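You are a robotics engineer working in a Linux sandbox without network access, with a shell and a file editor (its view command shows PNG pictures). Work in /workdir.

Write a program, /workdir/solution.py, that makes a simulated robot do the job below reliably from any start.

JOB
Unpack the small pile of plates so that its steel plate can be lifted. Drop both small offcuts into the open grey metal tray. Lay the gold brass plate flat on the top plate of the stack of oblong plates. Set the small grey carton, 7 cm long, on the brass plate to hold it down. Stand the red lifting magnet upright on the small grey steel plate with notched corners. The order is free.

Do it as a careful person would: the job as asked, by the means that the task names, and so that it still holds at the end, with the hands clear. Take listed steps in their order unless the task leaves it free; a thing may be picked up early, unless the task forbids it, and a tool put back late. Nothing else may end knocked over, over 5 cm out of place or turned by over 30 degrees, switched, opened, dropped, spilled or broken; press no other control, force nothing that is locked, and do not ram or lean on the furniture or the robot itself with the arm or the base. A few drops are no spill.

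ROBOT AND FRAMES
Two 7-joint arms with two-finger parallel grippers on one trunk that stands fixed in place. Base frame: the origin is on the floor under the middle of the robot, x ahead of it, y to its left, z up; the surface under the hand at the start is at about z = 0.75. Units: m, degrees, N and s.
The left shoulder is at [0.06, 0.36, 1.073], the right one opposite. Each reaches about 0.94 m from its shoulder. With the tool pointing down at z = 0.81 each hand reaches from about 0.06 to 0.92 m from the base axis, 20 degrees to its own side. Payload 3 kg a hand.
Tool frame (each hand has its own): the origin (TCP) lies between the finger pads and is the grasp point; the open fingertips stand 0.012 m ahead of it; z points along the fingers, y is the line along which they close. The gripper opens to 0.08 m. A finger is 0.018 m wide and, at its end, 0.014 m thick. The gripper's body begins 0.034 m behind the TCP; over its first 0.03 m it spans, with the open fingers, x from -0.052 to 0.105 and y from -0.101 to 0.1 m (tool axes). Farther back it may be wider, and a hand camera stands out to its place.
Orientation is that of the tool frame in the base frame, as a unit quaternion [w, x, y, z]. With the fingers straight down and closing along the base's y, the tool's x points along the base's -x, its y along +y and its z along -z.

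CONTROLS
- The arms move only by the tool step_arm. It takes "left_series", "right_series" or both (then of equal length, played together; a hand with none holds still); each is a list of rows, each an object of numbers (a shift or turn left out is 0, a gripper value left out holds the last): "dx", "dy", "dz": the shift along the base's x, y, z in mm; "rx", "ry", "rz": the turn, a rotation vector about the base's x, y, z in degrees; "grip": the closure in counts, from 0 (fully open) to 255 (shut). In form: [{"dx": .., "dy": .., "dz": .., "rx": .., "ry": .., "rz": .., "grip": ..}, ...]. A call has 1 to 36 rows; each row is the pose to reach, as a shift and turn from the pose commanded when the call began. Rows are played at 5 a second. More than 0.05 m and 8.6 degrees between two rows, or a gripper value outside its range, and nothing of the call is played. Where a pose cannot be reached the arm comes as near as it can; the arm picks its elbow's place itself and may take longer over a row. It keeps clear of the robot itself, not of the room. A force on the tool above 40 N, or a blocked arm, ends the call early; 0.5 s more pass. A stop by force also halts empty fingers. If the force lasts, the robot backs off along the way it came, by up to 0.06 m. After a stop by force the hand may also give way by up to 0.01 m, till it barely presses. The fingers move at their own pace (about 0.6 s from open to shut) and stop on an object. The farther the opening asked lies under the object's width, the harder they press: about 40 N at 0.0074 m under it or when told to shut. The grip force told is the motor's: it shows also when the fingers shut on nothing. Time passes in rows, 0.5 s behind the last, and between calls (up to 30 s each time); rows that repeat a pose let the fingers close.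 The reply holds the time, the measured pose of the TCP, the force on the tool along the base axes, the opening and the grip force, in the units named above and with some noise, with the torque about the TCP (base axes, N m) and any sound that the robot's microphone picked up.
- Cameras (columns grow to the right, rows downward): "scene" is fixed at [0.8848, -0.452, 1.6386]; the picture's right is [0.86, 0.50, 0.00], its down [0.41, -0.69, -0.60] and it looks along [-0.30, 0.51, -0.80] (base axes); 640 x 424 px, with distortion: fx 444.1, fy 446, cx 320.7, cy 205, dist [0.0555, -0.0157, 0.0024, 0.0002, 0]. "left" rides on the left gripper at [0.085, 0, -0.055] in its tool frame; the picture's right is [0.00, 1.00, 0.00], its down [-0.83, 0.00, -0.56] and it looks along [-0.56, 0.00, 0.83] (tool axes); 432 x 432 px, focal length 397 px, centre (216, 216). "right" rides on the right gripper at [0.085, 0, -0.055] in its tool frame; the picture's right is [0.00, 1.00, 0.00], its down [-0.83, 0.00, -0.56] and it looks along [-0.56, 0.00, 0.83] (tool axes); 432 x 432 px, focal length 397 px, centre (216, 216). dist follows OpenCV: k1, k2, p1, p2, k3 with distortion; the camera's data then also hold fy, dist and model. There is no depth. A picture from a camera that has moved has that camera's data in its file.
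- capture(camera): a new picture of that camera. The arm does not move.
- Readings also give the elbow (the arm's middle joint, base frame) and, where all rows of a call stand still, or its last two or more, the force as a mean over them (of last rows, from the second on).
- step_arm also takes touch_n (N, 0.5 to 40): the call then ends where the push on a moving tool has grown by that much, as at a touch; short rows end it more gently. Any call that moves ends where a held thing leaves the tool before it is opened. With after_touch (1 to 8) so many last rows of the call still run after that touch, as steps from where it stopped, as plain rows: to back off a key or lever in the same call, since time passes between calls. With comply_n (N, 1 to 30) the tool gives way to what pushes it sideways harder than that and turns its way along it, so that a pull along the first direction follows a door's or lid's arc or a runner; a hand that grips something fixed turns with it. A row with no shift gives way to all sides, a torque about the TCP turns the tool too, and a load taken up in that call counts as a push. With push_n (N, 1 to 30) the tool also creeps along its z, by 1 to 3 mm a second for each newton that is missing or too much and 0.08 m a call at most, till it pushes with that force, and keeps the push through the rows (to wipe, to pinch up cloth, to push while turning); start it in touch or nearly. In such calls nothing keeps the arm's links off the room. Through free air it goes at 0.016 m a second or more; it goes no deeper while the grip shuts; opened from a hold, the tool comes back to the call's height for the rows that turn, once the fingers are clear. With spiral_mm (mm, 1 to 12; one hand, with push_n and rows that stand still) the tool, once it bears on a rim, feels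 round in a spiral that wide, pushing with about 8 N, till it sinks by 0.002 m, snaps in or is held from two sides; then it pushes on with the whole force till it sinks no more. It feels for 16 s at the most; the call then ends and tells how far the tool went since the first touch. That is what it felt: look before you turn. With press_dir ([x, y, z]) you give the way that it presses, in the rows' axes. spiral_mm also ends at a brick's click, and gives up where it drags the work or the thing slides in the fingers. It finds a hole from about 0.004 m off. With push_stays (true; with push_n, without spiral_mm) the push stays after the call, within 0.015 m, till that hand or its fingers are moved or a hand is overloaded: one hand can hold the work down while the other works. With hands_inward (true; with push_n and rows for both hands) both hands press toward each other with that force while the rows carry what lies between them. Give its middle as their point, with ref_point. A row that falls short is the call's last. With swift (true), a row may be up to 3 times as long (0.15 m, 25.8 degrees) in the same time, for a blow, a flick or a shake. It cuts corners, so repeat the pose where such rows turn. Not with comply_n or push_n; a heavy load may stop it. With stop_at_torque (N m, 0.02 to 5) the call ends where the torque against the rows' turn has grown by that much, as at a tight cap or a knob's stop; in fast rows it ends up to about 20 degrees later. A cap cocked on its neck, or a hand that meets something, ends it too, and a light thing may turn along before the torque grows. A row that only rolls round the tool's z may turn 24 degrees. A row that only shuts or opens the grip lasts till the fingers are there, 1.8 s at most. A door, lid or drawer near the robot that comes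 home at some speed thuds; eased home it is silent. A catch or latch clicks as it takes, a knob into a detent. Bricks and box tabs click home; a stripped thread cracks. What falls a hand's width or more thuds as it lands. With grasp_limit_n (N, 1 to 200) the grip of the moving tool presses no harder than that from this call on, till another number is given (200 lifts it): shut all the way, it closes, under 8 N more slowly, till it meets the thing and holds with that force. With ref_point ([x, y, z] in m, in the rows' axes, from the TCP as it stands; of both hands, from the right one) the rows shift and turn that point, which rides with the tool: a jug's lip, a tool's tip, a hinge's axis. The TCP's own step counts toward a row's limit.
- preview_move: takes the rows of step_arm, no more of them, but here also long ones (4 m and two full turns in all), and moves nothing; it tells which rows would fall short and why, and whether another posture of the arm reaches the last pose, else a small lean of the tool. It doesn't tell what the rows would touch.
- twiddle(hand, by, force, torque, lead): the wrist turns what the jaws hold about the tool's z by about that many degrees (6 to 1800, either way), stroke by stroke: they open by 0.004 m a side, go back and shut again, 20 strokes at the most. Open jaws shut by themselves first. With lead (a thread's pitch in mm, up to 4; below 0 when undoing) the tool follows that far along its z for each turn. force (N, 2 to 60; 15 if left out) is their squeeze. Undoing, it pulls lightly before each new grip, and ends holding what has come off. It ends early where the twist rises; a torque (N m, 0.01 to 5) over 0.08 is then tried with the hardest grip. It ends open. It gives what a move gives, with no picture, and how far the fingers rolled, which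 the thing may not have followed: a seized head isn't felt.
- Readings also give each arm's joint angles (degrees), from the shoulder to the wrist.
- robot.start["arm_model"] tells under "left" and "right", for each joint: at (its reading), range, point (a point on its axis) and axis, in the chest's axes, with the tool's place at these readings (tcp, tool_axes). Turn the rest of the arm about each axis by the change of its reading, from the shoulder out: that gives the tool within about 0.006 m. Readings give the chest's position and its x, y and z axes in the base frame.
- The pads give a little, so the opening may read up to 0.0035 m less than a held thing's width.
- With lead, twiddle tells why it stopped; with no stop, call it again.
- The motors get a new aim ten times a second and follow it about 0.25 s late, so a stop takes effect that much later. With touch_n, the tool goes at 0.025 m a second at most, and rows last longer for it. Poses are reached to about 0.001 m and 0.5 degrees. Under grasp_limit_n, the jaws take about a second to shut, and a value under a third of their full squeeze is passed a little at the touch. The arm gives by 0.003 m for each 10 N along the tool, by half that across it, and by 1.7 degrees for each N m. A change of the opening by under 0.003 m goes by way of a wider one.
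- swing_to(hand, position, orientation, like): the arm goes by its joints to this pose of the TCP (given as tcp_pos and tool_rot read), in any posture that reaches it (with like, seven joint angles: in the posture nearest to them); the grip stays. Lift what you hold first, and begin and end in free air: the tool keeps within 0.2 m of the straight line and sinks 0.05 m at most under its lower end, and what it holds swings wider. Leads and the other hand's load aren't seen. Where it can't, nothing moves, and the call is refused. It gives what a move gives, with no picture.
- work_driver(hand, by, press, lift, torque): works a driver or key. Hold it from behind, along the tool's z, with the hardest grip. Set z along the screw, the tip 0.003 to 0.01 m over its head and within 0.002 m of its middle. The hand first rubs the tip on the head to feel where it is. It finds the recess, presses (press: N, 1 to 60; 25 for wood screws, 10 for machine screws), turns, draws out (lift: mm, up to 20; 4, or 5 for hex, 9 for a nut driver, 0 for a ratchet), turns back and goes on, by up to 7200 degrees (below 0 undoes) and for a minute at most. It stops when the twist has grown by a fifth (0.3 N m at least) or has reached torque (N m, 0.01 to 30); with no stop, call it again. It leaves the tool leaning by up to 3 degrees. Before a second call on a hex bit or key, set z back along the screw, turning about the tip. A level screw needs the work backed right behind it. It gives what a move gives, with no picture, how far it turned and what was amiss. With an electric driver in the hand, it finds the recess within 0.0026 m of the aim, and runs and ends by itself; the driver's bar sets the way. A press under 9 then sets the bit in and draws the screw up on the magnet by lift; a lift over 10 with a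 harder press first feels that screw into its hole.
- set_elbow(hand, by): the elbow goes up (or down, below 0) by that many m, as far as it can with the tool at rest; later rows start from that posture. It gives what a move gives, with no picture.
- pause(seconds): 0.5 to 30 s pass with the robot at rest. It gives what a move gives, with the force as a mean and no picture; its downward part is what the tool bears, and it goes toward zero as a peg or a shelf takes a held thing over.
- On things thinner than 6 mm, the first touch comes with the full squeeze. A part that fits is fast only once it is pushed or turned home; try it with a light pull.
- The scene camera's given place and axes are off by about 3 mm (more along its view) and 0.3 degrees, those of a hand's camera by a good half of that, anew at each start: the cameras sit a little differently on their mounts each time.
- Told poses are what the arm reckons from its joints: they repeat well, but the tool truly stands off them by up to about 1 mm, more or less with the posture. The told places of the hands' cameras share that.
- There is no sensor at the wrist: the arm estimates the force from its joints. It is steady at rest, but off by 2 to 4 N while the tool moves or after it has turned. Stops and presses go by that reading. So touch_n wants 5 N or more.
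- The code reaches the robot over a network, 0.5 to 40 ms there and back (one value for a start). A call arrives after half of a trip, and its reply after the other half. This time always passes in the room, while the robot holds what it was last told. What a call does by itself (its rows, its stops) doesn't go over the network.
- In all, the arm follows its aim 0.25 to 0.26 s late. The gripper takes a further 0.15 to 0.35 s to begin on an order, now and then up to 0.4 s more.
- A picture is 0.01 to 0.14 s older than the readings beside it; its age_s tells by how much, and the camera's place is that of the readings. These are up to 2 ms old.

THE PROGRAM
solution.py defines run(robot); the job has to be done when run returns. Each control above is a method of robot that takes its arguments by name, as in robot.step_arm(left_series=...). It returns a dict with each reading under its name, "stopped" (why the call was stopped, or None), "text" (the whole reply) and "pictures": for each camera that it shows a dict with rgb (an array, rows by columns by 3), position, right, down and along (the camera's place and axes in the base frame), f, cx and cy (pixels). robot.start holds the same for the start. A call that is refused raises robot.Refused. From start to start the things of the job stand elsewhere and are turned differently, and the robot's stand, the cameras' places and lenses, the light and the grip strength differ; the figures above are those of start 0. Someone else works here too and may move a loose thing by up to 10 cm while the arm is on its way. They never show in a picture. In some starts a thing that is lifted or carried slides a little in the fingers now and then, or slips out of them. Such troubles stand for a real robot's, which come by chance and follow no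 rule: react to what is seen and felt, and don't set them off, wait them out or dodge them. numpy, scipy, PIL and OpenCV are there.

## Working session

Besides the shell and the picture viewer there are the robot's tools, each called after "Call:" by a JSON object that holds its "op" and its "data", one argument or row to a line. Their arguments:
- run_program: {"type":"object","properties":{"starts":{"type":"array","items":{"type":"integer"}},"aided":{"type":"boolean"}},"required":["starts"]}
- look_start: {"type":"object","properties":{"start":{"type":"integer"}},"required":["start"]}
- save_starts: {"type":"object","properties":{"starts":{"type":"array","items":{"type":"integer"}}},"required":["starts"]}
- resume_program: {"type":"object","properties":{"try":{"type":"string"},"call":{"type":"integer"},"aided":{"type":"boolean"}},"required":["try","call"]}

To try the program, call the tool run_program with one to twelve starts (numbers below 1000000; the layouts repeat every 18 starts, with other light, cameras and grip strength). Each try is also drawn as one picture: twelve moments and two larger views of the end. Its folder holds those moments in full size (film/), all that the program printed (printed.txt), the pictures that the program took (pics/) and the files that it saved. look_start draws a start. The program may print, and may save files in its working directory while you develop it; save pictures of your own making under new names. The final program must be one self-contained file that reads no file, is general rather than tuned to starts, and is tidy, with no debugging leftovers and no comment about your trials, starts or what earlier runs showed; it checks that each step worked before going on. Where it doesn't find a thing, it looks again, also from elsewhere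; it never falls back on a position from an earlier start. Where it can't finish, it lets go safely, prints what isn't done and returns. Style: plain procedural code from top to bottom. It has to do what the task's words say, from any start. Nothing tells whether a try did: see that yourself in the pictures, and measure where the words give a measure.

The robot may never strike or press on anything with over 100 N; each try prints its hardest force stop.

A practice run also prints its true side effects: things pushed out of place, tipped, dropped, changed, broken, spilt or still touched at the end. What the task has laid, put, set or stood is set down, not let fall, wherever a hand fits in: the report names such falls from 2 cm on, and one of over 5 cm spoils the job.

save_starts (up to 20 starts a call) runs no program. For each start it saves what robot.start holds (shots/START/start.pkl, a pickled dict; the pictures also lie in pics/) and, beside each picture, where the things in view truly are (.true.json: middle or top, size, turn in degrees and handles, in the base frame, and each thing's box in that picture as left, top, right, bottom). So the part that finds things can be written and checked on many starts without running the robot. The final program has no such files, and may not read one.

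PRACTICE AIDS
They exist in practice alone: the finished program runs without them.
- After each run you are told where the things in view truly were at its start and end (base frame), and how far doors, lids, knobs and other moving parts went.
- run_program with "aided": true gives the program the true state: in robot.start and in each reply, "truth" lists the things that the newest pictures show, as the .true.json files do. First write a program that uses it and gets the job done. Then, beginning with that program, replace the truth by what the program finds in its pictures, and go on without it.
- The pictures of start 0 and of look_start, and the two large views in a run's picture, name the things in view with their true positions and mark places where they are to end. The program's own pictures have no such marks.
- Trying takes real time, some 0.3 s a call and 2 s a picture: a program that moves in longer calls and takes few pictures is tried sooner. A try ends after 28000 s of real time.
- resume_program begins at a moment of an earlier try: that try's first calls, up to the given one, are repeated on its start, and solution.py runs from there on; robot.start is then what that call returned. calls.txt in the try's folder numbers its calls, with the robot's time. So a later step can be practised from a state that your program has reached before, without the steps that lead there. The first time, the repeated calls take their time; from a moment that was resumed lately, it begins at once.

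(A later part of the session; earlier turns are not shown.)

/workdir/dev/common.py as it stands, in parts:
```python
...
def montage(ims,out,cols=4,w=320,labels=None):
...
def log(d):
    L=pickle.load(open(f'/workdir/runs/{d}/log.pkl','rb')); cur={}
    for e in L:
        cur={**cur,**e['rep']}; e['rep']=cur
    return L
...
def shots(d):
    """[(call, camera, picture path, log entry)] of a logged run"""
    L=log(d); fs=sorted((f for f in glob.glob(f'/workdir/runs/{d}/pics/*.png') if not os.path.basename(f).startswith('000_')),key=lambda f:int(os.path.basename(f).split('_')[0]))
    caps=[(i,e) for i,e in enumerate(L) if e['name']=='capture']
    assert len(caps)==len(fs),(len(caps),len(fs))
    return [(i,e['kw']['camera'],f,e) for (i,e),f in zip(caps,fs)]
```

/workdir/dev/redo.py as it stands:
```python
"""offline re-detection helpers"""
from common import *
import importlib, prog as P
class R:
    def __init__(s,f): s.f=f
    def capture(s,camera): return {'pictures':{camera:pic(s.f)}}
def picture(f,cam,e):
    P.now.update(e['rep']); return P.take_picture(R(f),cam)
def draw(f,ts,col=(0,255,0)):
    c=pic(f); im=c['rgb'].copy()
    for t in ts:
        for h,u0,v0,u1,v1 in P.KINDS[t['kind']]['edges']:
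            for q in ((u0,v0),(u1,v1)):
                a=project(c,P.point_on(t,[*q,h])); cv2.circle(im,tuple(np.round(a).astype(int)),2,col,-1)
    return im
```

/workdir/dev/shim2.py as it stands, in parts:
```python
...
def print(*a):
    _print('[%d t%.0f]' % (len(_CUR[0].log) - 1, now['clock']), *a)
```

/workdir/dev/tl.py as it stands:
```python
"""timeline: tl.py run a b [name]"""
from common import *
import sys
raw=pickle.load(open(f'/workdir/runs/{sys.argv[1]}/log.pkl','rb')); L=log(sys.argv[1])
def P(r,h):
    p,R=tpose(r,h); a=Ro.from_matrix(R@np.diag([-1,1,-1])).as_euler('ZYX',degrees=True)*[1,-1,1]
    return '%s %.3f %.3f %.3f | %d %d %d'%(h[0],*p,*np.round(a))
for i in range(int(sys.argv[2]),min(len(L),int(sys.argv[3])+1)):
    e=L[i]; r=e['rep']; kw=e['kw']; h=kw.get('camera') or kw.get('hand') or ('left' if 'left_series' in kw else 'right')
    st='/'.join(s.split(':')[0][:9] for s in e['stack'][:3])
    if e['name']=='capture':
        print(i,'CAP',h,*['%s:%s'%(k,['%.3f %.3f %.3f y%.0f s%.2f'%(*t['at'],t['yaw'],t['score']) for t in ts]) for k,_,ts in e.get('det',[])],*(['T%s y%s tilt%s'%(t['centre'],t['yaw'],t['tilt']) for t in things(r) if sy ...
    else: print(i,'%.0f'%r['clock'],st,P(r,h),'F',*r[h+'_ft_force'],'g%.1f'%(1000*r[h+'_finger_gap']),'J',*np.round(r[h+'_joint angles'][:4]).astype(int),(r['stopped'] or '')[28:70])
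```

Call:
{"op": "run_program", "data": {
  "starts": [23,27,31,34,35,36,37,40,46,51],
  "aided": true
}}

```text
start 23: the program ran to its end; ended at 260 s after 163 calls; force stops 0; side effects: none; picture: runs/009_start23/film.png
truly, at the start (base frame, m): aluminium offcut middle [0.67, 0.224, 0.778], turned -176.0 degrees; scrap tray middle [0.455, -0.077, 0.77], turned 171.0 degrees; aluminium offcut middle [0.574, 0.337, 0.778], turned -113.0 degrees; brass cover plate middle [0.73, -0.1, 0.932], turned 0.0 degrees; oblong aluminium plate middle [0.716, 0.427, 0.775], turned -90.0 degrees; lifting magnet middle [0.498, -0.393, 0.818], turned -168.0 degrees; steel cover plate middle [0.73, -0.1, 0.886], turned -90.0 degrees; square carton middle [0.73, -0.1, 0.862], turned -90.0 degrees; tall tool case middle [0.73, -0.1, 0.795], turned -90.0 degrees; lifting magnet switch middle [0.495, -0.38, 0.809], turned to 0.0 degrees (shut 0.0, open 90.0)
truly, at the end (base frame, m): aluminium offcut middle [0.483, -0.08, 0.755], turned 134.0 degrees; scrap tray middle [0.455, -0.077, 0.77], turned 171.0 degrees; aluminium offcut middle [0.427, -0.072, 0.755], turned -139.0 degrees; brass cover plate middle [0.713, 0.429, 0.777], turned 0.0 degrees; oblong aluminium plate middle [0.716, 0.427, 0.775], turned -90.0 degrees; small carton middle [0.711, 0.431, 0.8], turned -90.0 degrees; lifting magnet middle [0.732, -0.107, 0.954], turned -179.0 degrees; steel cover plate middle [0.73, -0.1, 0.886], turned -90.0 degrees; oblong aluminium plate middle [0.716, 0.427, 0.772], turned -90.0 degrees; oblong aluminium plate middle [0.716, 0.426, 0.769], turned -90.0 degrees; oblong aluminium plate middle [0.716, 0.427, 0.766], turned -90.0 degrees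; oblong aluminium plate middle [0.716, 0.426, 0.763], turned -90.0 degrees; oblong aluminium plate middle [0.716, 0.427, 0.76], turned -90.0 degrees; oblong aluminium plate middle [0.717, 0.427, 0.757], turned -90.0 degrees; oblong aluminium plate middle [0.716, 0.427, 0.754], turned -90.0 degrees; oblong aluminium plate middle [0.716, 0.426, 0.751], turned -90.0 degrees
truly, parts that move: lifting magnet switch turns from 0 (shut) to 90 (open) degrees: 0 at the start, 0 to 0 on the way, 0 at the end; suction lifter lever turns from 0 (shut) to 55 (open) degrees: -0 at the start, -0 to -0 on the way, -0 at the end
[163 t260] Done: offcuts into the tray
[163 t260] Done: brass plate onto the stack
[163 t260] Done: carton onto the brass plate
[163 t260] Done: magnet onto the steel plate
[163 t260] Done: hands clear

start 27: the program ran to its end; ended at 256 s after 166 calls; force stops 0; side effects: none; picture: runs/009_start27/film.png
truly, at the start (base frame, m): aluminium offcut middle [0.742, 0.167, 0.778], turned 46.0 degrees; scrap tray middle [0.483, -0.088, 0.77], turned -93.0 degrees; aluminium offcut middle [0.816, 0.401, 0.778], turned -64.0 degrees; brass cover plate middle [0.78, -0.15, 0.932], turned 0.0 degrees; oblong aluminium plate middle [0.766, 0.377, 0.775], turned -90.0 degrees; lifting magnet middle [0.549, -0.337, 0.818], turned -178.0 degrees; steel cover plate middle [0.78, -0.15, 0.886], turned -90.0 degrees; lifting magnet switch middle [0.549, -0.324, 0.809], turned to 0.0 degrees (shut 0.0, open 90.0); square carton middle [0.78, -0.15, 0.862], turned -90.0 degrees; oblong aluminium plate middle [0.766, 0.377, 0.772], turned -90.0 degrees; tall tool case middle [0.78, -0.15, 0.795], turned -90.0 degrees; oblong aluminium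 plate middle [0.766, 0.376, 0.769], turned -90.0 degrees; oblong aluminium plate middle [0.766, 0.377, 0.766], turned -90.0 degrees; oblong aluminium plate middle [0.766, 0.376, 0.763], turned -90.0 degrees; oblong aluminium plate middle [0.766, 0.377, 0.76], turned -90.0 degrees; oblong aluminium plate middle [0.767, 0.377, 0.757], turned -90.0 degrees
truly, at the end (base frame, m): aluminium offcut middle [0.485, -0.059, 0.755], turned 45.0 degrees; scrap tray middle [0.483, -0.088, 0.77], turned -93.0 degrees; aluminium offcut middle [0.48, -0.113, 0.755], turned -138.0 degrees; brass cover plate middle [0.765, 0.371, 0.777], turned 1.0 degrees; oblong aluminium plate middle [0.766, 0.377, 0.775], turned -90.0 degrees; small carton middle [0.766, 0.373, 0.8], turned -90.0 degrees; lifting magnet middle [0.78, -0.153, 0.954], turned 179.0 degrees; steel cover plate middle [0.78, -0.15, 0.886], turned -90.0 degrees; oblong aluminium plate middle [0.766, 0.377, 0.772], turned -90.0 degrees; oblong aluminium plate middle [0.766, 0.376, 0.769], turned -90.0 degrees; oblong aluminium plate middle [0.766, 0.377, 0.766], turned -90.0 degrees; oblong aluminium plate middle [0.766, 0.376, 0.763], turned -90.0 degrees; oblong aluminium plate middle [0.766, 0.377, 0.76], turned -90.0 degrees; oblong aluminium plate middle [0.767, 0.377, 0.757], turned -90.0 degrees; oblong aluminium plate middle [0.766, 0.376, 0.751], turned -90.0 degrees
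truly, parts that move: lifting magnet switch turns from 0 (shut) to 90 (open) degrees: 0 at the start, 0 to 0 on the way, 0 at the end; suction lifter lever turns from 0 (shut) to 55 (open) degrees: -0 at the start, -0 to -0 on the way, -0 at the end
[166 t256] Done: offcuts into the tray
[166 t256] Done: brass plate onto the stack
[166 t256] Done: carton onto the brass plate
[166 t256] Done: magnet onto the steel plate
[166 t256] Done: hands clear

start 31: the program ran to its end; ended at 288 s after 183 calls; force stops 0; side effects: none; picture: runs/009_start31/film.png
truly, at the start (base frame, m): aluminium offcut middle [0.683, 0.323, 0.778], turned 122.0 degrees; scrap tray middle [0.418, 0.014, 0.77], turned -14.0 degrees; aluminium offcut middle [0.767, 0.422, 0.778], turned -120.0 degrees; brass cover plate middle [0.78, -0.15, 0.932], turned 0.0 degrees; oblong aluminium plate middle [0.766, 0.377, 0.775], turned -90.0 degrees; small carton middle [0.78, -0.15, 0.909], turned -90.0 degrees; lifting magnet middle [0.427, -0.404, 0.818], turned -165.0 degrees; steel cover plate middle [0.78, -0.15, 0.886], turned -90.0 degrees; square carton middle [0.78, -0.15, 0.862], turned -90.0 degrees; lifting magnet switch middle [0.424, -0.391, 0.809], turned to 0.0 degrees (shut 0.0, open 90.0)
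truly, at the end (base frame, m): aluminium offcut middle [0.388, 0.02, 0.758], turned 47.0 degrees; scrap tray middle [0.418, 0.014, 0.77], turned -14.0 degrees; aluminium offcut middle [0.42, 0.028, 0.755], turned -129.0 degrees; brass cover plate middle [0.765, 0.373, 0.777], turned 0.0 degrees; oblong aluminium plate middle [0.766, 0.377, 0.775], turned -90.0 degrees; small carton middle [0.765, 0.372, 0.8], turned -90.0 degrees; lifting magnet middle [0.78, -0.154, 0.954], turned -179.0 degrees; steel cover plate middle [0.78, -0.15, 0.886], turned -90.0 degrees; oblong aluminium plate middle [0.766, 0.377, 0.772], turned -90.0 degrees; oblong aluminium plate middle [0.766, 0.376, 0.769], turned -90.0 degrees; oblong aluminium plate middle [0.766, 0.377, 0.766], turned -90.0 degrees; oblong aluminium plate middle [0.766, 0.376, 0.763], turned -90.0 degrees; oblong aluminium plate middle [0.766, 0.377, 0.76], turned -90.0 degrees; oblong aluminium plate middle [0.767, 0.377, 0.757], turned -90.0 degrees; oblong aluminium plate middle [0.766, 0.377, 0.754], turned -90.0 degrees; oblong aluminium plate middle [0.766, 0.376, 0.751], turned -90.0 degrees
truly, parts that move: lifting magnet switch turns from 0 (shut) to 90 (open) degrees: 0 at the start, 0 to 0 on the way, 0 at the end; suction lifter lever turns from 0 (shut) to 55 (open) degrees: -0 at the start, -0 to -0 on the way, -0 at the end
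[33 t59] Trying again: the load slipped out of the fingers
[183 t288] Done: offcuts into the tray
[183 t288] Done: brass plate onto the stack
[183 t288] Done: carton onto the brass plate
[183 t288] Done: magnet onto the steel plate
[183 t288] Done: hands clear

start 34: the program ran to its end; ended at 472 s after 306 calls; force stops 8, the hardest at 40 N; side effects: none; picture: runs/009_start34/film.png
truly, at the start (base frame, m): aluminium offcut middle [0.646, 0.291, 0.778], turned -78.0 degrees; scrap tray middle [0.394, 0.077, 0.77], turned 175.0 degrees; aluminium offcut middle [0.678, 0.188, 0.778], turned 111.0 degrees; brass cover plate middle [0.73, -0.15, 0.932], turned 0.0 degrees; oblong aluminium plate middle [0.715, 0.377, 0.775], turned -90.0 degrees; small carton middle [0.73, -0.15, 0.909], turned -90.0 degrees; lifting magnet middle [0.357, -0.192, 0.818], turned 59.0 degrees; steel cover plate middle [0.73, -0.15, 0.886], turned -90.0 degrees; square carton middle [0.73, -0.15, 0.862], turned -90.0 degrees; tall tool case middle [0.73, -0.15, 0.795], turned -90.0 degrees; oblong aluminium plate middle [0.716, 0.377, 0.772], turned -90.0 degrees; oblong aluminium plate middle [0.716, 0.376, 0.769], turned -90.0 degrees
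truly, at the end (base frame, m): aluminium offcut middle [0.418, 0.057, 0.758], turned -130.0 degrees; scrap tray middle [0.394, 0.077, 0.77], turned 175.0 degrees; aluminium offcut middle [0.42, 0.078, 0.755], turned 52.0 degrees; brass cover plate middle [0.714, 0.372, 0.777], turned 1.0 degrees; oblong aluminium plate middle [0.716, 0.377, 0.775], turned -90.0 degrees; small carton middle [0.712, 0.372, 0.8], turned -89.0 degrees; lifting magnet middle [0.729, -0.142, 0.954], turned 0.0 degrees; steel cover plate middle [0.73, -0.15, 0.886], turned -90.0 degrees; oblong aluminium plate middle [0.716, 0.377, 0.772], turned -90.0 degrees; oblong aluminium plate middle [0.716, 0.376, 0.769], turned -90.0 degrees; oblong aluminium plate middle [0.716, 0.378, 0.766], turned -90.0 degrees; oblong aluminium plate middle [0.716, 0.377, 0.76], turned -90.0 degrees; oblong aluminium plate middle [0.717, 0.378, 0.757], turned -90.0 degrees; oblong aluminium plate middle [0.716, 0.377, 0.754], turned -90.0 degrees; oblong aluminium plate middle [0.716, 0.376, 0.751], turned -90.0 degrees
truly, parts that move: lifting magnet switch turns from 0 (shut) to 90 (open) degrees: 0 at the start, 0 to 0 on the way, 0 at the end; suction lifter lever turns from 0 (shut) to 55 (open) degrees: -0 at the start, -0 to -0 on the way, -0 at the end
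[52 t79] Trying again: the load slipped out of the fingers
[79 t116] Trying again: stopped in row 3 (left hand): the force on the tool passed its limit at 40 N (the readings are from after the stop); the commanded pose is now the measured one
[88 t129] Trying again: stopped in row 3 (left hand): the force on the tool passed its limit at 40 N (the readings are from after the stop); the commanded pose is now the measured one
[99 t146] Trying again: stopped in row 3 (left hand): the force on the tool passed its limit at 40 N (the readings are from after the stop); the commanded pose is now the measured one
[108 t158] Trying again: stopped in row 3 (left hand): the force on the tool passed its limit at 40 N (the readings are from after the stop); the commanded pose is now the measured one
[117 t171] Trying again: stopped in row 3 (left hand): the force on the tool passed its limit at 40 N (the readings are from after the stop); the commanded pose is now the measured one
[126 t183] Trying again: stopped in row 3 (left hand): the force on the tool passed its limit at 40 N (the readings are from after the stop); the commanded pose is now the measured one
[135 t195] Trying again: stopped in row 3 (left hand): the force on the tool passed its limit at 40 N (the readings are from after the stop); the commanded pose is now the measured one
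[146 t213] Trying again: stopped in row 3 (left hand): the force on the tool passed its limit at 40 N (the readings are from after the stop); the commanded pose is now the measured one
[306 t472] Not done: offcuts into the tray (the offcut is not to be seen)
[306 t472] Done: brass plate onto the stack
[306 t472] Done: carton onto the brass plate
[306 t472] Done: magnet onto the steel plate
[306 t472] Done: hands clear

start 35: the program ran to its end; ended at 290 s after 192 calls; force stops 0; side effects: none; picture: runs/009_start35/film.png
truly, at the start (base frame, m): aluminium offcut middle [0.854, 0.246, 0.778], turned 33.0 degrees; scrap tray middle [0.468, 0.149, 0.77], turned 94.0 degrees; aluminium offcut middle [0.779, 0.379, 0.778], turned 162.0 degrees; brass cover plate middle [0.78, -0.2, 0.932], turned 0.0 degrees; oblong aluminium plate middle [0.766, 0.327, 0.775], turned -90.0 degrees; lifting magnet middle [0.499, -0.373, 0.818], turned -53.0 degrees; steel cover plate middle [0.78, -0.2, 0.886], turned -90.0 degrees; square carton middle [0.78, -0.2, 0.862], turned -90.0 degrees; lifting magnet switch middle [0.488, -0.381, 0.809], turned to 0.0 degrees (shut 0.0, open 90.0); oblong aluminium plate middle [0.766, 0.327, 0.772], turned -90.0 degrees; oblong aluminium plate middle [0.766, 0.326, 0.769], turned -90.0 degrees; oblong aluminium plate middle [0.766, 0.327, 0.766], turned -90.0 degrees; oblong aluminium plate middle [0.766, 0.326, 0.763], turned -90.0 degrees; oblong aluminium plate middle [0.766, 0.327, 0.76], turned -90.0 degrees; oblong aluminium plate middle [0.767, 0.327, 0.757], turned -90.0 degrees; oblong aluminium plate middle [0.766, 0.327, 0.754], turned -90.0 degrees
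truly, at the end (base frame, m): aluminium offcut middle [0.466, 0.179, 0.755], turned -25.0 degrees; scrap tray middle [0.468, 0.149, 0.77], turned 94.0 degrees; aluminium offcut middle [0.47, 0.123, 0.755], turned 150.0 degrees; brass cover plate middle [0.762, 0.324, 0.777], turned 0.0 degrees; oblong aluminium plate middle [0.766, 0.327, 0.775], turned -90.0 degrees; small carton middle [0.759, 0.325, 0.8], turned -90.0 degrees; lifting magnet middle [0.779, -0.195, 0.954], turned 0.0 degrees; steel cover plate middle [0.78, -0.2, 0.886], turned -90.0 degrees; oblong aluminium plate middle [0.766, 0.327, 0.772], turned -90.0 degrees; oblong aluminium plate middle [0.767, 0.326, 0.769], turned -90.0 degrees
truly, parts that move: lifting magnet switch turns from 0 (shut) to 90 (open) degrees: 0 at the start, 0 to 0 on the way, 0 at the end; suction lifter lever turns from 0 (shut) to 55 (open) degrees: -0 at the start, -0 to -0 on the way, -0 at the end
[31 t54] Trying again: the fingers did not get the offcut
[131 t199] Trying again: the load slipped out of the fingers
[192 t290] Done: offcuts into the tray
[192 t290] Done: brass plate onto the stack
[192 t290] Done: carton onto the brass plate
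[192 t290] Done: magnet onto the steel plate
[192 t290] Done: hands clear

start 36: the program ran to its end; ended at 293 s after 198 calls; force stops 0; side effects: none; picture: runs/009_start36/film.png
truly, at the start (base frame, m): aluminium offcut middle [0.576, 0.327, 0.778], turned -98.0 degrees; scrap tray middle [0.412, 0.018, 0.77], turned 105.0 degrees; aluminium offcut middle [0.711, 0.221, 0.778], turned 150.0 degrees; brass cover plate middle [0.73, -0.15, 0.932], turned 0.0 degrees; oblong aluminium plate middle [0.716, 0.377, 0.775], turned -90.0 degrees; lifting magnet middle [0.559, -0.157, 0.818], turned 9.0 degrees; steel cover plate middle [0.73, -0.15, 0.886], turned -90.0 degrees; lifting magnet switch middle [0.561, -0.17, 0.809], turned to 0.0 degrees (shut 0.0, open 90.0); square carton middle [0.73, -0.15, 0.862], turned -90.0 degrees; tall tool case middle [0.73, -0.15, 0.795], turned -90.0 degrees
truly, at the end (base frame, m): aluminium offcut middle [0.407, 0.045, 0.755], turned -134.0 degrees; scrap tray middle [0.412, 0.018, 0.77], turned 105.0 degrees; aluminium offcut middle [0.422, -0.008, 0.755], turned 134.0 degrees; brass cover plate middle [0.715, 0.377, 0.777], turned 0.0 degrees; oblong aluminium plate middle [0.716, 0.377, 0.775], turned -90.0 degrees; small carton middle [0.716, 0.379, 0.8], turned -90.0 degrees; lifting magnet middle [0.731, -0.142, 0.954], turned 0.0 degrees; steel cover plate middle [0.73, -0.15, 0.886], turned -90.0 degrees; oblong aluminium plate middle [0.716, 0.377, 0.772], turned -90.0 degrees; oblong aluminium plate middle [0.716, 0.376, 0.769], turned -90.0 degrees; oblong aluminium plate middle [0.716, 0.377, 0.766], turned -90.0 degrees; oblong aluminium plate middle [0.716, 0.376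, 0.763], turned -90.0 degrees; oblong aluminium plate middle [0.716, 0.377, 0.76], turned -90.0 degrees; oblong aluminium plate middle [0.717, 0.377, 0.757], turned -90.0 degrees; oblong aluminium plate middle [0.716, 0.377, 0.754], turned -90.0 degrees; oblong aluminium plate middle [0.716, 0.376, 0.751], turned -90.0 degrees
truly, parts that move: lifting magnet switch turns from 0 (shut) to 90 (open) degrees: 0 at the start, 0 to 0 on the way, 0 at the end; suction lifter lever turns from 0 (shut) to 55 (open) degrees: -0 at the start, -0 to -0 on the way, -0 at the end
[31 t53] Trying again: the fingers did not get the offcut
[82 t112] Trying again: the load slipped out of the fingers
[141 t206] Trying again: the load slipped out of the fingers
[198 t293] Done: offcuts into the tray
[198 t293] Done: brass plate onto the stack
[198 t293] Done: carton onto the brass plate
[198 t293] Done: magnet onto the steel plate
[198 t293] Done: hands clear

start 37: the program ran to its end; ended at 531 s after 337 calls; force stops 5, the hardest at 44 N; side effects: none; picture: runs/009_start37/film.png
truly, at the start (base frame, m): aluminium offcut middle [0.576, 0.196, 0.778], turned -127.0 degrees; scrap tray middle [0.37, 0.164, 0.77], turned 171.0 degrees; aluminium offcut middle [0.781, 0.418, 0.778], turned 74.0 degrees; brass cover plate middle [0.73, -0.1, 0.932], turned 0.0 degrees; oblong aluminium plate middle [0.716, 0.427, 0.775], turned -90.0 degrees; lifting magnet middle [0.555, -0.323, 0.818], turned 119.0 degrees; steel cover plate middle [0.73, -0.1, 0.886], turned -90.0 degrees; square carton middle [0.73, -0.1, 0.862], turned -90.0 degrees; lifting magnet switch middle [0.566, -0.317, 0.809], turned to 0.0 degrees (shut 0.0, open 90.0)
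truly, at the end (base frame, m): aluminium offcut middle [0.387, 0.144, 0.758], turned -128.0 degrees; scrap tray middle [0.37, 0.164, 0.77], turned 171.0 degrees; brass cover plate middle [0.712, 0.426, 0.777], turned 1.0 degrees; oblong aluminium plate middle [0.716, 0.427, 0.775], turned -90.0 degrees; small carton middle [0.712, 0.426, 0.8], turned -91.0 degrees; lifting magnet middle [0.733, -0.105, 0.954], turned 180.0 degrees; steel cover plate middle [0.73, -0.1, 0.886], turned -90.0 degrees; oblong aluminium plate middle [0.716, 0.427, 0.772], turned -90.0 degrees; oblong aluminium plate middle [0.716, 0.426, 0.769], turned -90.0 degrees; oblong aluminium plate middle [0.716, 0.427, 0.766], turned -90.0 degrees; oblong aluminium plate middle [0.716, 0.426, 0.763], turned -90.0 degrees; oblong aluminium plate middle [0.716, 0.427, 0.76], turned -90.0 degrees; oblong aluminium plate middle [0.717, 0.427, 0.757], turned -90.0 degrees; oblong aluminium plate middle [0.716, 0.427, 0.754], turned -90.0 degrees; oblong aluminium plate middle [0.716, 0.426, 0.751], turned -90.0 degrees
truly, parts that move: lifting magnet switch turns from 0 (shut) to 90 (open) degrees: 0 at the start, 0 to 0 on the way, 0 at the end; suction lifter lever turns from 0 (shut) to 55 (open) degrees: -0 at the start, -0 to -0 on the way, -0 at the end
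[33 t56] Trying again: the fingers did not get the offcut
[50 t80] Trying again: the load slipped out of the fingers
[73 t107] Trying again: the load slipped out of the fingers
[100 t145] Trying again: stopped in row 4 (left hand): the force on the tool passed its limit at 44 N (the readings are from after the stop); the commanded pose is now the measured one
[111 t164] Trying again: stopped in row 4 (left hand): the force on the tool passed its limit at 44 N (the readings are from after the stop); the commanded pose is now the measured one
[121 t176] Trying again: the offcut is no longer as it was seen
[133 t202] Trying again: stopped in row 4 (left hand): the force on the tool passed its limit at 40 N (the readings are from after the stop); the commanded pose is now the measured one
[145 t215] Trying again: the offcut is no longer as it was seen
[157 t240] Trying again: stopped in row 4 (left hand): the force on the tool passed its limit at 40 N (the readings are from after the stop); the commanded pose is now the measured one
[169 t263] Trying again: stopped in row 4 (left hand): the force on the tool passed its limit at 40 N (the readings are from after the stop); the commanded pose is now the measured one
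[206 t325] Trying again: the load slipped out of the fingers
[337 t530] Not done: offcuts into the tray (the offcut is not to be seen)
[337 t530] Done: brass plate onto the stack
[337 t530] Done: carton onto the brass plate
[337 t530] Done: magnet onto the steel plate
[337 t530] Done: hands clear

start 40: the program ran to its end; ended at 278 s after 180 calls; force stops 0; side effects: none; picture: runs/009_start40/film.png
truly, at the start (base frame, m): aluminium offcut middle [0.747, 0.133, 0.778], turned -178.0 degrees; scrap tray middle [0.54, -0.043, 0.77], turned -169.0 degrees; aluminium offcut middle [0.575, 0.316, 0.778], turned -128.0 degrees; brass cover plate middle [0.73, -0.15, 0.932], turned 0.0 degrees; oblong aluminium plate middle [0.715, 0.377, 0.775], turned -90.0 degrees; lifting magnet middle [0.472, -0.336, 0.818], turned 60.0 degrees; steel cover plate middle [0.73, -0.15, 0.886], turned -90.0 degrees; lifting magnet switch middle [0.483, -0.343, 0.809], turned to 0.0 degrees (shut 0.0, open 90.0); square carton middle [0.73, -0.15, 0.862], turned -90.0 degrees; tall tool case middle [0.73, -0.15, 0.795], turned -90.0 degrees; oblong aluminium plate middle [0.716, 0.377, 0.772], turned -90.0 degrees; oblong aluminium plate middle [0.716, 0.376, 0.769], turned -90.0 degrees
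truly, at the end (base frame, m): aluminium offcut middle [0.514, -0.05, 0.755], turned 138.0 degrees; scrap tray middle [0.54, -0.043, 0.77], turned -168.0 degrees; aluminium offcut middle [0.567, -0.039, 0.755], turned -114.0 degrees; brass cover plate middle [0.718, 0.372, 0.777], turned 0.0 degrees; oblong aluminium plate middle [0.716, 0.377, 0.775], turned -90.0 degrees; small carton middle [0.718, 0.372, 0.8], turned -90.0 degrees; lifting magnet middle [0.731, -0.144, 0.954], turned 0.0 degrees; steel cover plate middle [0.73, -0.15, 0.886], turned -90.0 degrees; oblong aluminium plate middle [0.716, 0.377, 0.772], turned -90.0 degrees; oblong aluminium plate middle [0.716, 0.376, 0.769], turned -90.0 degrees; oblong aluminium plate middle [0.716, 0.376, 0.763], turned -90.0 degrees; oblong aluminium plate middle [0.716, 0.377, 0.76], turned -90.0 degrees; oblong aluminium plate middle [0.717, 0.378, 0.757], turned -90.0 degrees; oblong aluminium plate middle [0.716, 0.377, 0.754], turned -90.0 degrees; oblong aluminium plate middle [0.716, 0.376, 0.751], turned -90.0 degrees
truly, parts that move: lifting magnet switch turns from 0 (shut) to 90 (open) degrees: 0 at the start, 0 to 0 on the way, 0 at the end; suction lifter lever turns from 0 (shut) to 55 (open) degrees: -0 at the start, -0 to -0 on the way, -0 at the end
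[59 t86] Trying again: the fingers did not get the offcut
[180 t278] Done: offcuts into the tray
[180 t278] Done: brass plate onto the stack
[180 t278] Done: carton onto the brass plate
[180 t278] Done: magnet onto the steel plate
[180 t278] Done: hands clear

start 46: the program ran to its end; ended at 272 s after 169 calls; force stops 0; side effects: none; picture: runs/009_start46/film.png
truly, at the start (base frame, m): aluminium offcut middle [0.718, 0.168, 0.778], turned 0.0 degrees; scrap tray middle [0.59, -0.198, 0.77], turned 92.0 degrees; aluminium offcut middle [0.842, 0.314, 0.778], turned 7.0 degrees; brass cover plate middle [0.78, -0.2, 0.932], turned 0.0 degrees; oblong aluminium plate middle [0.765, 0.327, 0.775], turned -90.0 degrees; lifting magnet middle [0.439, -0.249, 0.818], turned 5.0 degrees; steel cover plate middle [0.78, -0.2, 0.886], turned -90.0 degrees; lifting magnet switch middle [0.44, -0.262, 0.809], turned to 0.0 degrees (shut 0.0, open 90.0); square carton middle [0.78, -0.2, 0.862], turned -90.0 degrees; tall tool case middle [0.78, -0.2, 0.795], turned -90.0 degrees
truly, at the end (base frame, m): aluminium offcut middle [0.588, -0.169, 0.755], turned 15.0 degrees; scrap tray middle [0.59, -0.198, 0.77], turned 92.0 degrees; aluminium offcut middle [0.59, -0.223, 0.755], turned 13.0 degrees; brass cover plate middle [0.766, 0.294, 0.777], turned 0.0 degrees; oblong aluminium plate middle [0.766, 0.327, 0.775], turned -90.0 degrees; small carton middle [0.765, 0.296, 0.8], turned -90.0 degrees; lifting magnet middle [0.778, -0.192, 0.954], turned 1.0 degrees; steel cover plate middle [0.78, -0.2, 0.886], turned -90.0 degrees; oblong aluminium plate middle [0.766, 0.327, 0.772], turned -90.0 degrees; oblong aluminium plate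 middle [0.766, 0.326, 0.769], turned -90.0 degrees; oblong aluminium plate middle [0.766, 0.328, 0.766], turned -90.0 degrees
truly, parts that move: lifting magnet switch turns from 0 (shut) to 90 (open) degrees: 0 at the start, 0 to 0 on the way, 0 at the end; suction lifter lever turns from 0 (shut) to 55 (open) degrees: -0 at the start, -0 to -0 on the way, -0 at the end
[77 t130] Trying again: the load slipped out of the fingers
[111 t182] Trying again: the fingers met something beside the carton
[169 t272] Done: offcuts into the tray
[169 t272] Done: brass plate onto the stack
[169 t272] Done: carton onto the brass plate
[169 t272] Done: magnet onto the steel plate
[169 t272] Done: hands clear

start 51: the program ran to its end; ended at 256 s after 160 calls; force stops 0; side effects: none; picture: runs/009_start51/film.png
truly, at the start (base frame, m): aluminium offcut middle [0.728, 0.219, 0.778], turned -97.0 degrees; scrap tray middle [0.387, -0.175, 0.77], turned 69.0 degrees; aluminium offcut middle [0.601, 0.286, 0.778], turned -69.0 degrees; brass cover plate middle [0.73, -0.2, 0.932], turned 0.0 degrees; oblong aluminium plate middle [0.716, 0.327, 0.775], turned -90.0 degrees; small carton middle [0.73, -0.2, 0.909], turned -90.0 degrees; lifting magnet middle [0.552, -0.263, 0.818], turned 134.0 degrees; steel cover plate middle [0.73, -0.2, 0.886], turned -90.0 degrees; square carton middle [0.73, -0.2, 0.862], turned -90.0 degrees; lifting magnet switch middle [0.562, -0.254, 0.809], turned to 0.0 degrees (shut 0.0, open 90.0); oblong aluminium plate middle [0.716, 0.327, 0.772], turned -90.0 degrees; oblong aluminium plate middle [0.716, 0.326, 0.769], turned -90.0 degrees; oblong aluminium plate middle [0.716, 0.327, 0.766], turned -90.0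 degrees; oblong aluminium plate middle [0.716, 0.326, 0.763], turned -90.0 degrees; oblong aluminium plate middle [0.716, 0.327, 0.76], turned -90.0 degrees; oblong aluminium plate middle [0.717, 0.328, 0.757], turned -90.0 degrees
truly, at the end (base frame, m): aluminium offcut middle [0.376, -0.201, 0.755], turned -151.0 degrees; scrap tray middle [0.387, -0.175, 0.77], turned 69.0 degrees; aluminium offcut middle [0.395, -0.148, 0.755], turned -147.0 degrees; brass cover plate middle [0.715, 0.321, 0.777], turned 1.0 degrees; oblong aluminium plate middle [0.716, 0.327, 0.775], turned -90.0 degrees; small carton middle [0.718, 0.324, 0.8], turned -89.0 degrees; lifting magnet middle [0.731, -0.207, 0.954], turned 179.0 degrees; steel cover plate middle [0.73, -0.2, 0.886], turned -90.0 degrees; oblong aluminium plate middle [0.716, 0.327, 0.772], turned -90.0 degrees; oblong aluminium plate middle [0.716, 0.326, 0.769], turned -90.0 degrees; oblong aluminium plate middle [0.716, 0.327, 0.766], turned -90.0 degrees; oblong aluminium plate middle [0.716, 0.326, 0.763], turned -90.0 degrees; oblong aluminium plate middle [0.716, 0.327, 0.76], turned -90.0 degrees; oblong aluminium plate middle [0.717, 0.327, 0.757], turned -90.0 degrees; oblong aluminium plate middle [0.716, 0.326, 0.751], turned -90.0 degrees
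truly, parts that move: lifting magnet switch turns from 0 (shut) to 90 (open) degrees: 0 at the start, 0 to 0 on the way, 0 at the end; suction lifter lever turns from 0 (shut) to 55 (open) degrees: -0 at the start, -0 to -0 on the way, -0 at the end
[160 t256] Done: offcuts into the tray
[160 t256] Done: brass plate onto the stack
[160 t256] Done: carton onto the brass plate
[160 t256] Done: magnet onto the steel plate
[160 t256] Done: hands clear
```

```bash
cd /workdir/dev; python3 tl.py 009_start34 45 90 offcut | grep -v "look_at\|set_finge/close" | cut -c1-210; echo; python3 tl.py 009_start37 44 125 offcut | grep "CAP\|: " | cut -c1-210; echo; python3 tl.py 009_start46 68 84 brass | cut -c1-170;  python3 tl.py 009_start46 105 116 carton | cut -c1-170
```

```text
45 CAP left offcut:['0.643 0.292 0.777 y102 s0.63'] T[0.646, 0.291, 0.778] y-78.0 tilt0 T[0.42, 0.078, 0.755] y52.0 tilt0
46 69 move/close_in/drop_offc l 0.643 0.292 0.839 | 12 0 0 F 0.7 1.1 -0.5 g59.8 J 6 27 1 120 
47 70 move/drop_offc/accomplis l 0.643 0.292 0.798 | 12 0 0 F 0.6 1.3 0.0 g59.8 J 6 32 1 118 
48 72 move/touch_dow/drop_offc l 0.644 0.292 0.788 | 12 0 0 F -0.6 0.1 0.2 g59.8 J 6 33 1 118 : the force on the tool changed by as much
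49 74 set_finge/pinch/drop_offc l 0.644 0.292 0.788 | 12 0 0 F -0.4 0.0 0.1 g38.7 J 6 33 1 118 
52 79 set_finge/move/travel l 0.423 0.057 0.953 | -40 -20 0 F -0.7 -0.2 1.8 g0.0 J 21 8 20 125 : the held thing left the tool; the comman
53 80 set_finge/let_go/accomplis l 0.423 0.057 0.953 | -40 -20 0 F -0.6 -0.2 1.7 g29.9 J 21 8 20 125 
56 CAP left tray:['0.393 0.081 0.750 y174 s0.99'] offcut:['0.418 0.059 0.754 y50 s0.77'] T[0.418, 0.057, 0.758] y-130.0 tilt0 T[0.42, 0.078, 0.755] y52.0 tilt0
58 CAP left offcut:[] T[0.418, 0.057, 0.758] y-130.0 tilt0 T[0.42, 0.078, 0.755] y52.0 tilt0
60 CAP left offcut:[] T[0.418, 0.057, 0.758] y-130.0 tilt0 T[0.42, 0.078, 0.755] y52.0 tilt0
62 CAP left offcut:[] T[0.418, 0.057, 0.758] y-130.0 tilt0 T[0.42, 0.078, 0.755] y52.0 tilt0
64 CAP left offcut:['0.417 0.058 0.754 y48 s0.62'] T[0.418, 0.057, 0.758] y-130.0 tilt0 T[0.42, 0.078, 0.755] y52.0 tilt0
66 CAP left offcut:[] T[0.418, 0.057, 0.758] y-130.0 tilt0 T[0.42, 0.078, 0.755] y52.0 tilt0
68 CAP left offcut:[] T[0.418, 0.057, 0.758] y-130.0 tilt0 T[0.42, 0.078, 0.755] y52.0 tilt0
70 CAP left offcut:['0.417 0.061 0.754 y48 s0.73'] T[0.418, 0.057, 0.758] y-130.0 tilt0 T[0.42, 0.078, 0.755] y52.0 tilt0
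71 102 move/travel/rest l 0.550 0.501 1.120 | 0 0 0 F -1.2 -0.1 -0.3 g79.8 J -5 -9 -11 121 
73 CAP right offcut:[] T[0.418, 0.057, 0.758] y-130.0 tilt0 T[0.42, 0.078, 0.755] y52.0 tilt0
74 107 move/travel/rest r 0.450 -0.551 1.119 | 0 0 0 F -0.9 -0.4 1.0 g80.1 J -12 -22 -12 134 
76 CAP left offcut:['0.360 -0.233 0.750 y148 s0.50'] T[0.418, 0.057, 0.758] y-130.0 tilt0 T[0.42, 0.078, 0.755] y52.0 tilt0
78 115 move/travel/close_in l 0.360 -0.232 0.940 | -122 0 0 F -0.5 0.3 1.7 g59.8 J 33 33 35 99 
79 116 move/travel/close_in l 0.360 -0.233 0.896 | -121 0 0 F -3.4 -0.2 5.5 g59.8 J 34 37 33 99 : the force on the tool passed its limit a
83 CAP left tray:['0.393 0.081 0.750 y174 s0.99'] offcut:['0.418 0.059 0.754 y50 s0.67'] T[0.418, 0.057, 0.758] y-130.0 tilt0 T[0.42, 0.078, 0.755] y52.0 tilt0
85 CAP left offcut:['0.392 -0.189 0.750 y62 s0.50', '0.365 -0.225 0.750 y147 s0.48'] T[0.418, 0.057, 0.758] y-130.0 tilt0 T[0.42, 0.078, 0.755] y52.0 tilt0
87 128 move/travel/close_in l 0.376 -0.180 0.940 | -29 20 0 F -0.6 -1.7 -1.0 g59.8 J 42 18 19 121 
88 129 move/travel/close_in l 0.376 -0.180 0.856 | -29 20 0 F -1.2 -1.4 0.2 g59.8 J 47 28 12 119 : the force on the tool passed its limit a
89 130 move/travel/rest l 0.376 -0.180 0.939 | -29 20 0 F -1.3 -0.3 -1.2 g59.8 J 42 18 19 121 
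90 134 move/travel/rest l 0.550 0.500 1.121 | 0 0 0 F -0.7 -1.0 -0.1 g59.8 J 4 -9 -19 121 

46 74 move/touch_dow/drop_offc l 0.829 0.452 0.789 | -18 0 0 F 1.2 -0.1 -0.5 g60.1 J -7 64 1 59 : the force on the tool changed by as much
50 80 set_finge/move/travel l 0.402 0.145 0.953 | -32 -20 0 F -0.4 0.8 1.9 g0.0 J 16 -4 17 139 : the held thing left the tool; the comman
54 CAP left tray:['0.369 0.165 0.750 y171 s0.96'] offcut:['0.399 0.148 0.754 y58 s0.85'] T[0.576, 0.196, 0.778] y-127.0 tilt0 T[0.4, 0.147, 0.755] y58.0 tilt0
56 CAP left offcut:[] T[0.576, 0.196, 0.778] y-127.0 tilt0 T[0.4, 0.147, 0.755] y58.0 tilt0
58 CAP left offcut:[] T[0.576, 0.196, 0.778] y-127.0 tilt0 T[0.4, 0.147, 0.755] y58.0 tilt0
60 CAP left offcut:[] T[0.576, 0.196, 0.778] y-127.0 tilt0 T[0.4, 0.147, 0.755] y58.0 tilt0
62 CAP left offcut:['0.576 0.197 0.777 y52 s0.74'] T[0.576, 0.196, 0.778] y-127.0 tilt0 T[0.4, 0.147, 0.755] y58.0 tilt0
66 CAP left offcut:['0.576 0.197 0.777 y54 s0.81'] T[0.576, 0.196, 0.778] y-127.0 tilt0 T[0.4, 0.147, 0.755] y58.0 tilt0
69 101 move/touch_dow/drop_offc l 0.577 0.197 0.789 | -36 0 0 F 0.6 -1.4 -1.0 g59.8 J 10 28 6 128 : the force on the tool changed by as much
72 106 move/travel/look_at l 0.402 0.145 0.953 | -32 -20 1 F 1.6 -0.5 -0.2 g0.0 J 16 -4 16 139 : the held thing left the tool; the comman
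77 CAP left tray:['0.369 0.165 0.750 y171 s0.97'] offcut:[] T[0.387, 0.144, 0.758] y-128.0 tilt180 T[0.399, 0.147, 0.755] y57.0 tilt0
79 CAP left offcut:['0.388 0.144 0.754 y52 s0.79'] T[0.387, 0.144, 0.758] y-128.0 tilt180 T[0.399, 0.147, 0.755] y57.0 tilt0
81 CAP left offcut:['0.388 0.144 0.754 y52 s0.76'] T[0.387, 0.144, 0.758] y-128.0 tilt180 T[0.399, 0.147, 0.755] y57.0 tilt0
83 CAP left offcut:['0.388 0.143 0.754 y51 s0.63'] T[0.387, 0.144, 0.758] y-128.0 tilt180 T[0.399, 0.147, 0.755] y57.0 tilt0
85 CAP left offcut:[] T[0.387, 0.144, 0.758] y-128.0 tilt180 T[0.399, 0.147, 0.755] y57.0 tilt0
87 CAP left offcut:[] T[0.387, 0.144, 0.758] y-128.0 tilt180 T[0.399, 0.147, 0.755] y57.0 tilt0
89 CAP left offcut:['0.387 0.144 0.754 y52 s0.73'] T[0.387, 0.144, 0.758] y-128.0 tilt180 T[0.399, 0.147, 0.755] y57.0 tilt0
91 CAP left offcut:[] T[0.387, 0.144, 0.758] y-128.0 tilt180 T[0.399, 0.147, 0.755] y57.0 tilt0
94 CAP right offcut:[] T[0.387, 0.144, 0.758] y-128.0 tilt180 T[0.399, 0.147, 0.755] y57.0 tilt0
97 CAP left offcut:['0.580 -0.326 0.750 y30 s0.46'] T[0.387, 0.144, 0.758] y-128.0 tilt180 T[0.399, 0.147, 0.755] y57.0 tilt0
100 145 move/travel/close_in l 0.572 -0.313 0.898 | -60 21 -2 F -0.3 -0.2 3.2 g60.1 J 38 61 23 59 : the force on the tool passed its limit a
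104 CAP left tray:['0.369 0.165 0.750 y171 s0.97'] offcut:[] T[0.387, 0.144, 0.758] y-128.0 tilt180 T[0.399, 0.147, 0.755] y57.0 tilt0
107 CAP right offcut:['0.571 -0.295 0.750 y120 s0.55', '0.591 -0.330 0.750 y118 s0.53'] T[0.387, 0.144, 0.758] y-128.0 tilt180 T[0.399, 0.147, 0.755] y57.0 tilt0
111 164 move/travel/close_in l 0.564 -0.283 0.892 | -60 22 -1 F 0.8 -2.2 -0.1 g60.1 J 37 54 20 73 : the force on the tool passed its limit a
115 CAP left tray:['0.369 0.165 0.750 y171 s0.97'] offcut:[] T[0.387, 0.144, 0.758] y-128.0 tilt180 T[0.399, 0.147, 0.755] y57.0 tilt0
117 CAP left offcut:['0.593 -0.359 0.750 y32 s0.45'] T[0.387, 0.144, 0.758] y-128.0 tilt180 T[0.399, 0.147, 0.755] y57.0 tilt0
121 CAP left offcut:['0.582 -0.353 0.750 y21 s0.36'] T[0.387, 0.144, 0.758] y-128.0 tilt180 T[0.399, 0.147, 0.755] y57.0 tilt0

68 115 set_finge/lay_brass/accomplis l 0.550 0.500 1.121 | 0 0 0 F 0.7 0.0 -0.2 g23.8 J -3 -9 -12 121 
69 118 move/travel/lay_brass l 0.779 -0.034 1.013 | 0 0 -80 F 2.3 2.8 1.6 g23.8 J 8 52 14 69 
70 120 move/lay_brass/accomplis l 0.780 -0.095 0.930 | 0 0 -80 F 2.1 0.4 4.5 g23.8 J 14 66 16 56 
71 122 move/lay_brass/accomplis l 0.780 -0.135 0.932 | 0 0 -80 F 0.6 2.5 -2.4 g23.8 J 18 71 16 46 
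72 123 set_finge/lay_brass/accomplis l 0.780 -0.136 0.937 | 0 0 -81 F -1.2 0.4 2.4 g2.0 J 18 71 16 46 
73 124 move/lay_brass/accomplis l 0.780 -0.119 0.958 | 0 0 -91 F -0.7 1.5 -6.5 g0.9 J 13 70 22 52 
74 127 move/lay_brass/accomplis l 0.766 0.300 0.907 | 0 0 -93 F -1.7 -0.1 -4.4 g0.9 J -20 62 10 70 
75 128 move/lay_brass/accomplis l 0.764 0.323 0.877 | 1 0 -72 F -0.2 0.6 -4.4 g0.9 J -15 56 3 75 
76 130 move/lay_brass/accomplis l 0.765 0.378 0.859 | 0 0 -57 F -1.1 2.4 -3.2 g0.0 J -12 54 -3 74 
77 130 set_finge/move/lay_brass l 0.765 0.378 0.859 | 0 0 -57 F -1.4 2.3 -2.9 g0.0 J -12 54 -3 74 : the held thing left the tool; the comman
78 131 set_finge/let_go/accomplis l 0.765 0.378 0.859 | 0 0 -57 F -1.5 2.3 -2.6 g29.9 J -12 54 -3 74 
79 132 move/travel/look_at l 0.765 0.378 0.920 | 0 0 -57 F -0.1 0.9 -2.4 g29.9 J -12 48 -3 76 
80 135 move/travel/look_at l 0.702 0.331 1.018 | -3 -10 0 F -0.3 0.5 -3.8 g29.9 J 17 26 -18 89 
81 136 set_finge/look_at/find l 0.701 0.330 1.019 | -3 -10 0 F -0.4 0.9 -2.5 g79.8 J 17 26 -18 90 
82 CAP left brass:['0.765 0.296 0.777 y0 s0.84'] T[0.766, 0.294, 0.777] y0.0 tilt0
83 137 move/travel/look_at l 0.701 0.302 1.018 | -5 -10 0 F 0.2 -0.8 -6.0 g79.8 J 18 26 -16 89 
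84 CAP left brass:['0.765 0.296 0.777 y0 s0.83'] T[0.766, 0.294, 0.777] y0.0 tilt0
105 CAP left carton:['0.652 0.111 0.777 y90 s1.06'] T[0.652, 0.11, 0.799] y-90.0 tilt0
106 175 set_finge/close_in/set_carto l 0.616 0.126 1.024 | -23 -16 0 F 0.3 1.4 -3.0 g79.8 J 16 22 7 94 
107 178 move/travel/close_in l 0.651 0.111 0.920 | -90 0 0 F -1.5 0.6 0.5 g79.8 J 8 27 16 106 
108 179 move/travel/close_in l 0.651 0.111 0.861 | -90 0 0 F -3.1 1.7 -0.1 g79.8 J 9 33 15 106 
109 CAP left carton:['0.672 0.113 0.777 y90 s1.12'] T[0.7, 0.119, 0.799] y-90.0 tilt0
110 180 move/close_in/set_carto l 0.671 0.113 0.857 | -90 0 0 F -1.8 1.7 0.5 g79.8 J 9 36 15 102 
111 182 move/set_carto/accomplis l 0.672 0.113 0.834 | -90 0 0 F -0.2 -1.5 0.3 g80.0 J 9 38 14 101 : the force on the tool changed by as much
112 183 move/travel/look_at l 0.671 0.113 0.920 | -90 0 0 F 0.6 -1.2 -1.0 g79.8 J 8 30 16 101 
113 185 move/travel/look_at l 0.616 0.126 1.023 | -23 -16 0 F 1.0 0.2 -3.4 g79.8 J 16 22 7 94 
114 CAP left carton:['0.727 0.125 0.777 y90 s1.20'] T[0.727, 0.124, 0.799] y-90.0 tilt0
115 187 set_finge/close_in/set_carto l 0.616 0.126 1.023 | -23 -16 0 F 1.7 -0.5 -3.0 g79.8 J 16 22 7 93 
116 190 move/travel/close_in l 0.727 0.125 0.920 | -90 0 0 F -1.4 -0.7 -1.1 g79.8 J 7 38 16 88 
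```

```bash
cd /workdir/dev; python3 - <<'E'
from redo import *
ims=[];lab=[]
for run,calls in (('009_start34',(56,76,85)),('009_start37',(77,79,97,107,121))):
  for i,cam,f,e in shots(run):
    if i in calls: ims.append(draw(f,[t for k,_,ts in e['det'] if k=='offcut' for t in ts])); lab.append(run[-2:]+':%d'%i)
montage(ims,'/tmp/a.png',4,400,lab)
E
cat > d6.py <<'E'
from common import *
import sys
for run in sorted(os.listdir('../runs')):
    if run[:3] not in sys.argv[1:]: continue
    L=log(run)
    for i,e in enumerate(L):
        if 'left the tool' in (e['rep']['stopped'] or '') and e['name']=='step_arm':
            h='left' if 'left_series' in e['kw'] else 'right'
            j=i
            while not ('pinch' in L[j]['stack'][1] or (L[j]['stack'][0].startswith('set_f') and 'lay_brass' in L[j]['stack'][1])): j-=1
            print(run,i,[s for s in L[j]['stack'] if s[:4] in('drop','set_c','lay_','stan') or s[:5]=='set_c'][0][:8],'dt %.1f'%(e['rep']['clock']-L[j]['rep']['clock']),'from',np.round(L[j]['rep'][h+'_tcp_pos'],2),'to',np.round(e['rep'][h+'_tcp_pos'],2))
E
python3 d6.py 007 008 009
```

```text
007_start1 58 drop_off dt 6.5 from [0.78 0.42 0.79] to [0.41 0.21 1.06]
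007_start10 81 drop_off dt 16.5 from [0.84 0.31 0.79] to [0.57 0.18 1.03]
007_start10 109 drop_off dt 2.7 from [0.56 0.33 0.76] to [0.56 0.32 0.92]
007_start10 128 drop_off dt 8.1 from [0.56 0.32 0.76] to [0.54 0.34 1.08]
007_start10 150 drop_off dt 17.8 from [0.54 0.34 0.76] to [ 0.58 -0.12  0.95]
007_start10 186 set_cart dt 2.0 from [ 0.78 -0.2   0.91] to [ 0.77 -0.2   0.98]
007_start15 44 drop_off dt 7.0 from [0.73 0.22 0.79] to [ 0.38 -0.2   0.92]
008_start20 46 drop_off dt 4.1 from [0.82 0.27 0.79] to [ 0.51 -0.08  0.95]
008_start20 63 drop_off dt 3.8 from [0.77 0.11 0.79] to [ 0.46 -0.13  0.95]
008_start21 34 drop_off dt 7.5 from [0.67 0.23 0.79] to [ 0.36 -0.05  0.82]
008_start30 110 set_cart dt 2.0 from [ 0.73 -0.15  0.91] to [ 0.73 -0.15  0.95]
008_start30 140 set_cart dt 3.8 from [0.59 0.16 0.8 ] to [0.71 0.36 0.84]
009_start31 32 drop_off dt 4.0 from [0.68 0.32 0.79] to [0.48 0.03 0.95]
009_start34 51 drop_off dt 4.2 from [0.64 0.29 0.79] to [0.42 0.06 0.95]
009_start34 52 drop_off dt 4.9 from [0.64 0.29 0.79] to [0.42 0.06 0.95]
009_start35 130 set_cart dt 3.7 from [0.65 0.11 0.8 ] to [0.76 0.32 0.84]
009_start36 81 drop_off dt 6.3 from [0.58 0.33 0.79] to [0.41 0.05 0.82]
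009_start36 140 set_cart dt 2.9 from [0.6  0.16 0.8 ] to [0.66 0.28 0.84]
009_start37 50 drop_off dt 4.9 from [0.83 0.45 0.79] to [0.4  0.14 0.95]
009_start37 72 drop_off dt 3.0 from [0.58 0.2  0.79] to [0.4  0.14 0.95]
009_start37 206 set_cart dt 2.1 from [ 0.73 -0.1   0.91] to [ 0.73 -0.1   0.95]
009_start46 77 lay_bras dt 7.4 from [ 0.78 -0.14  0.94] to [0.77 0.38 0.86]
```

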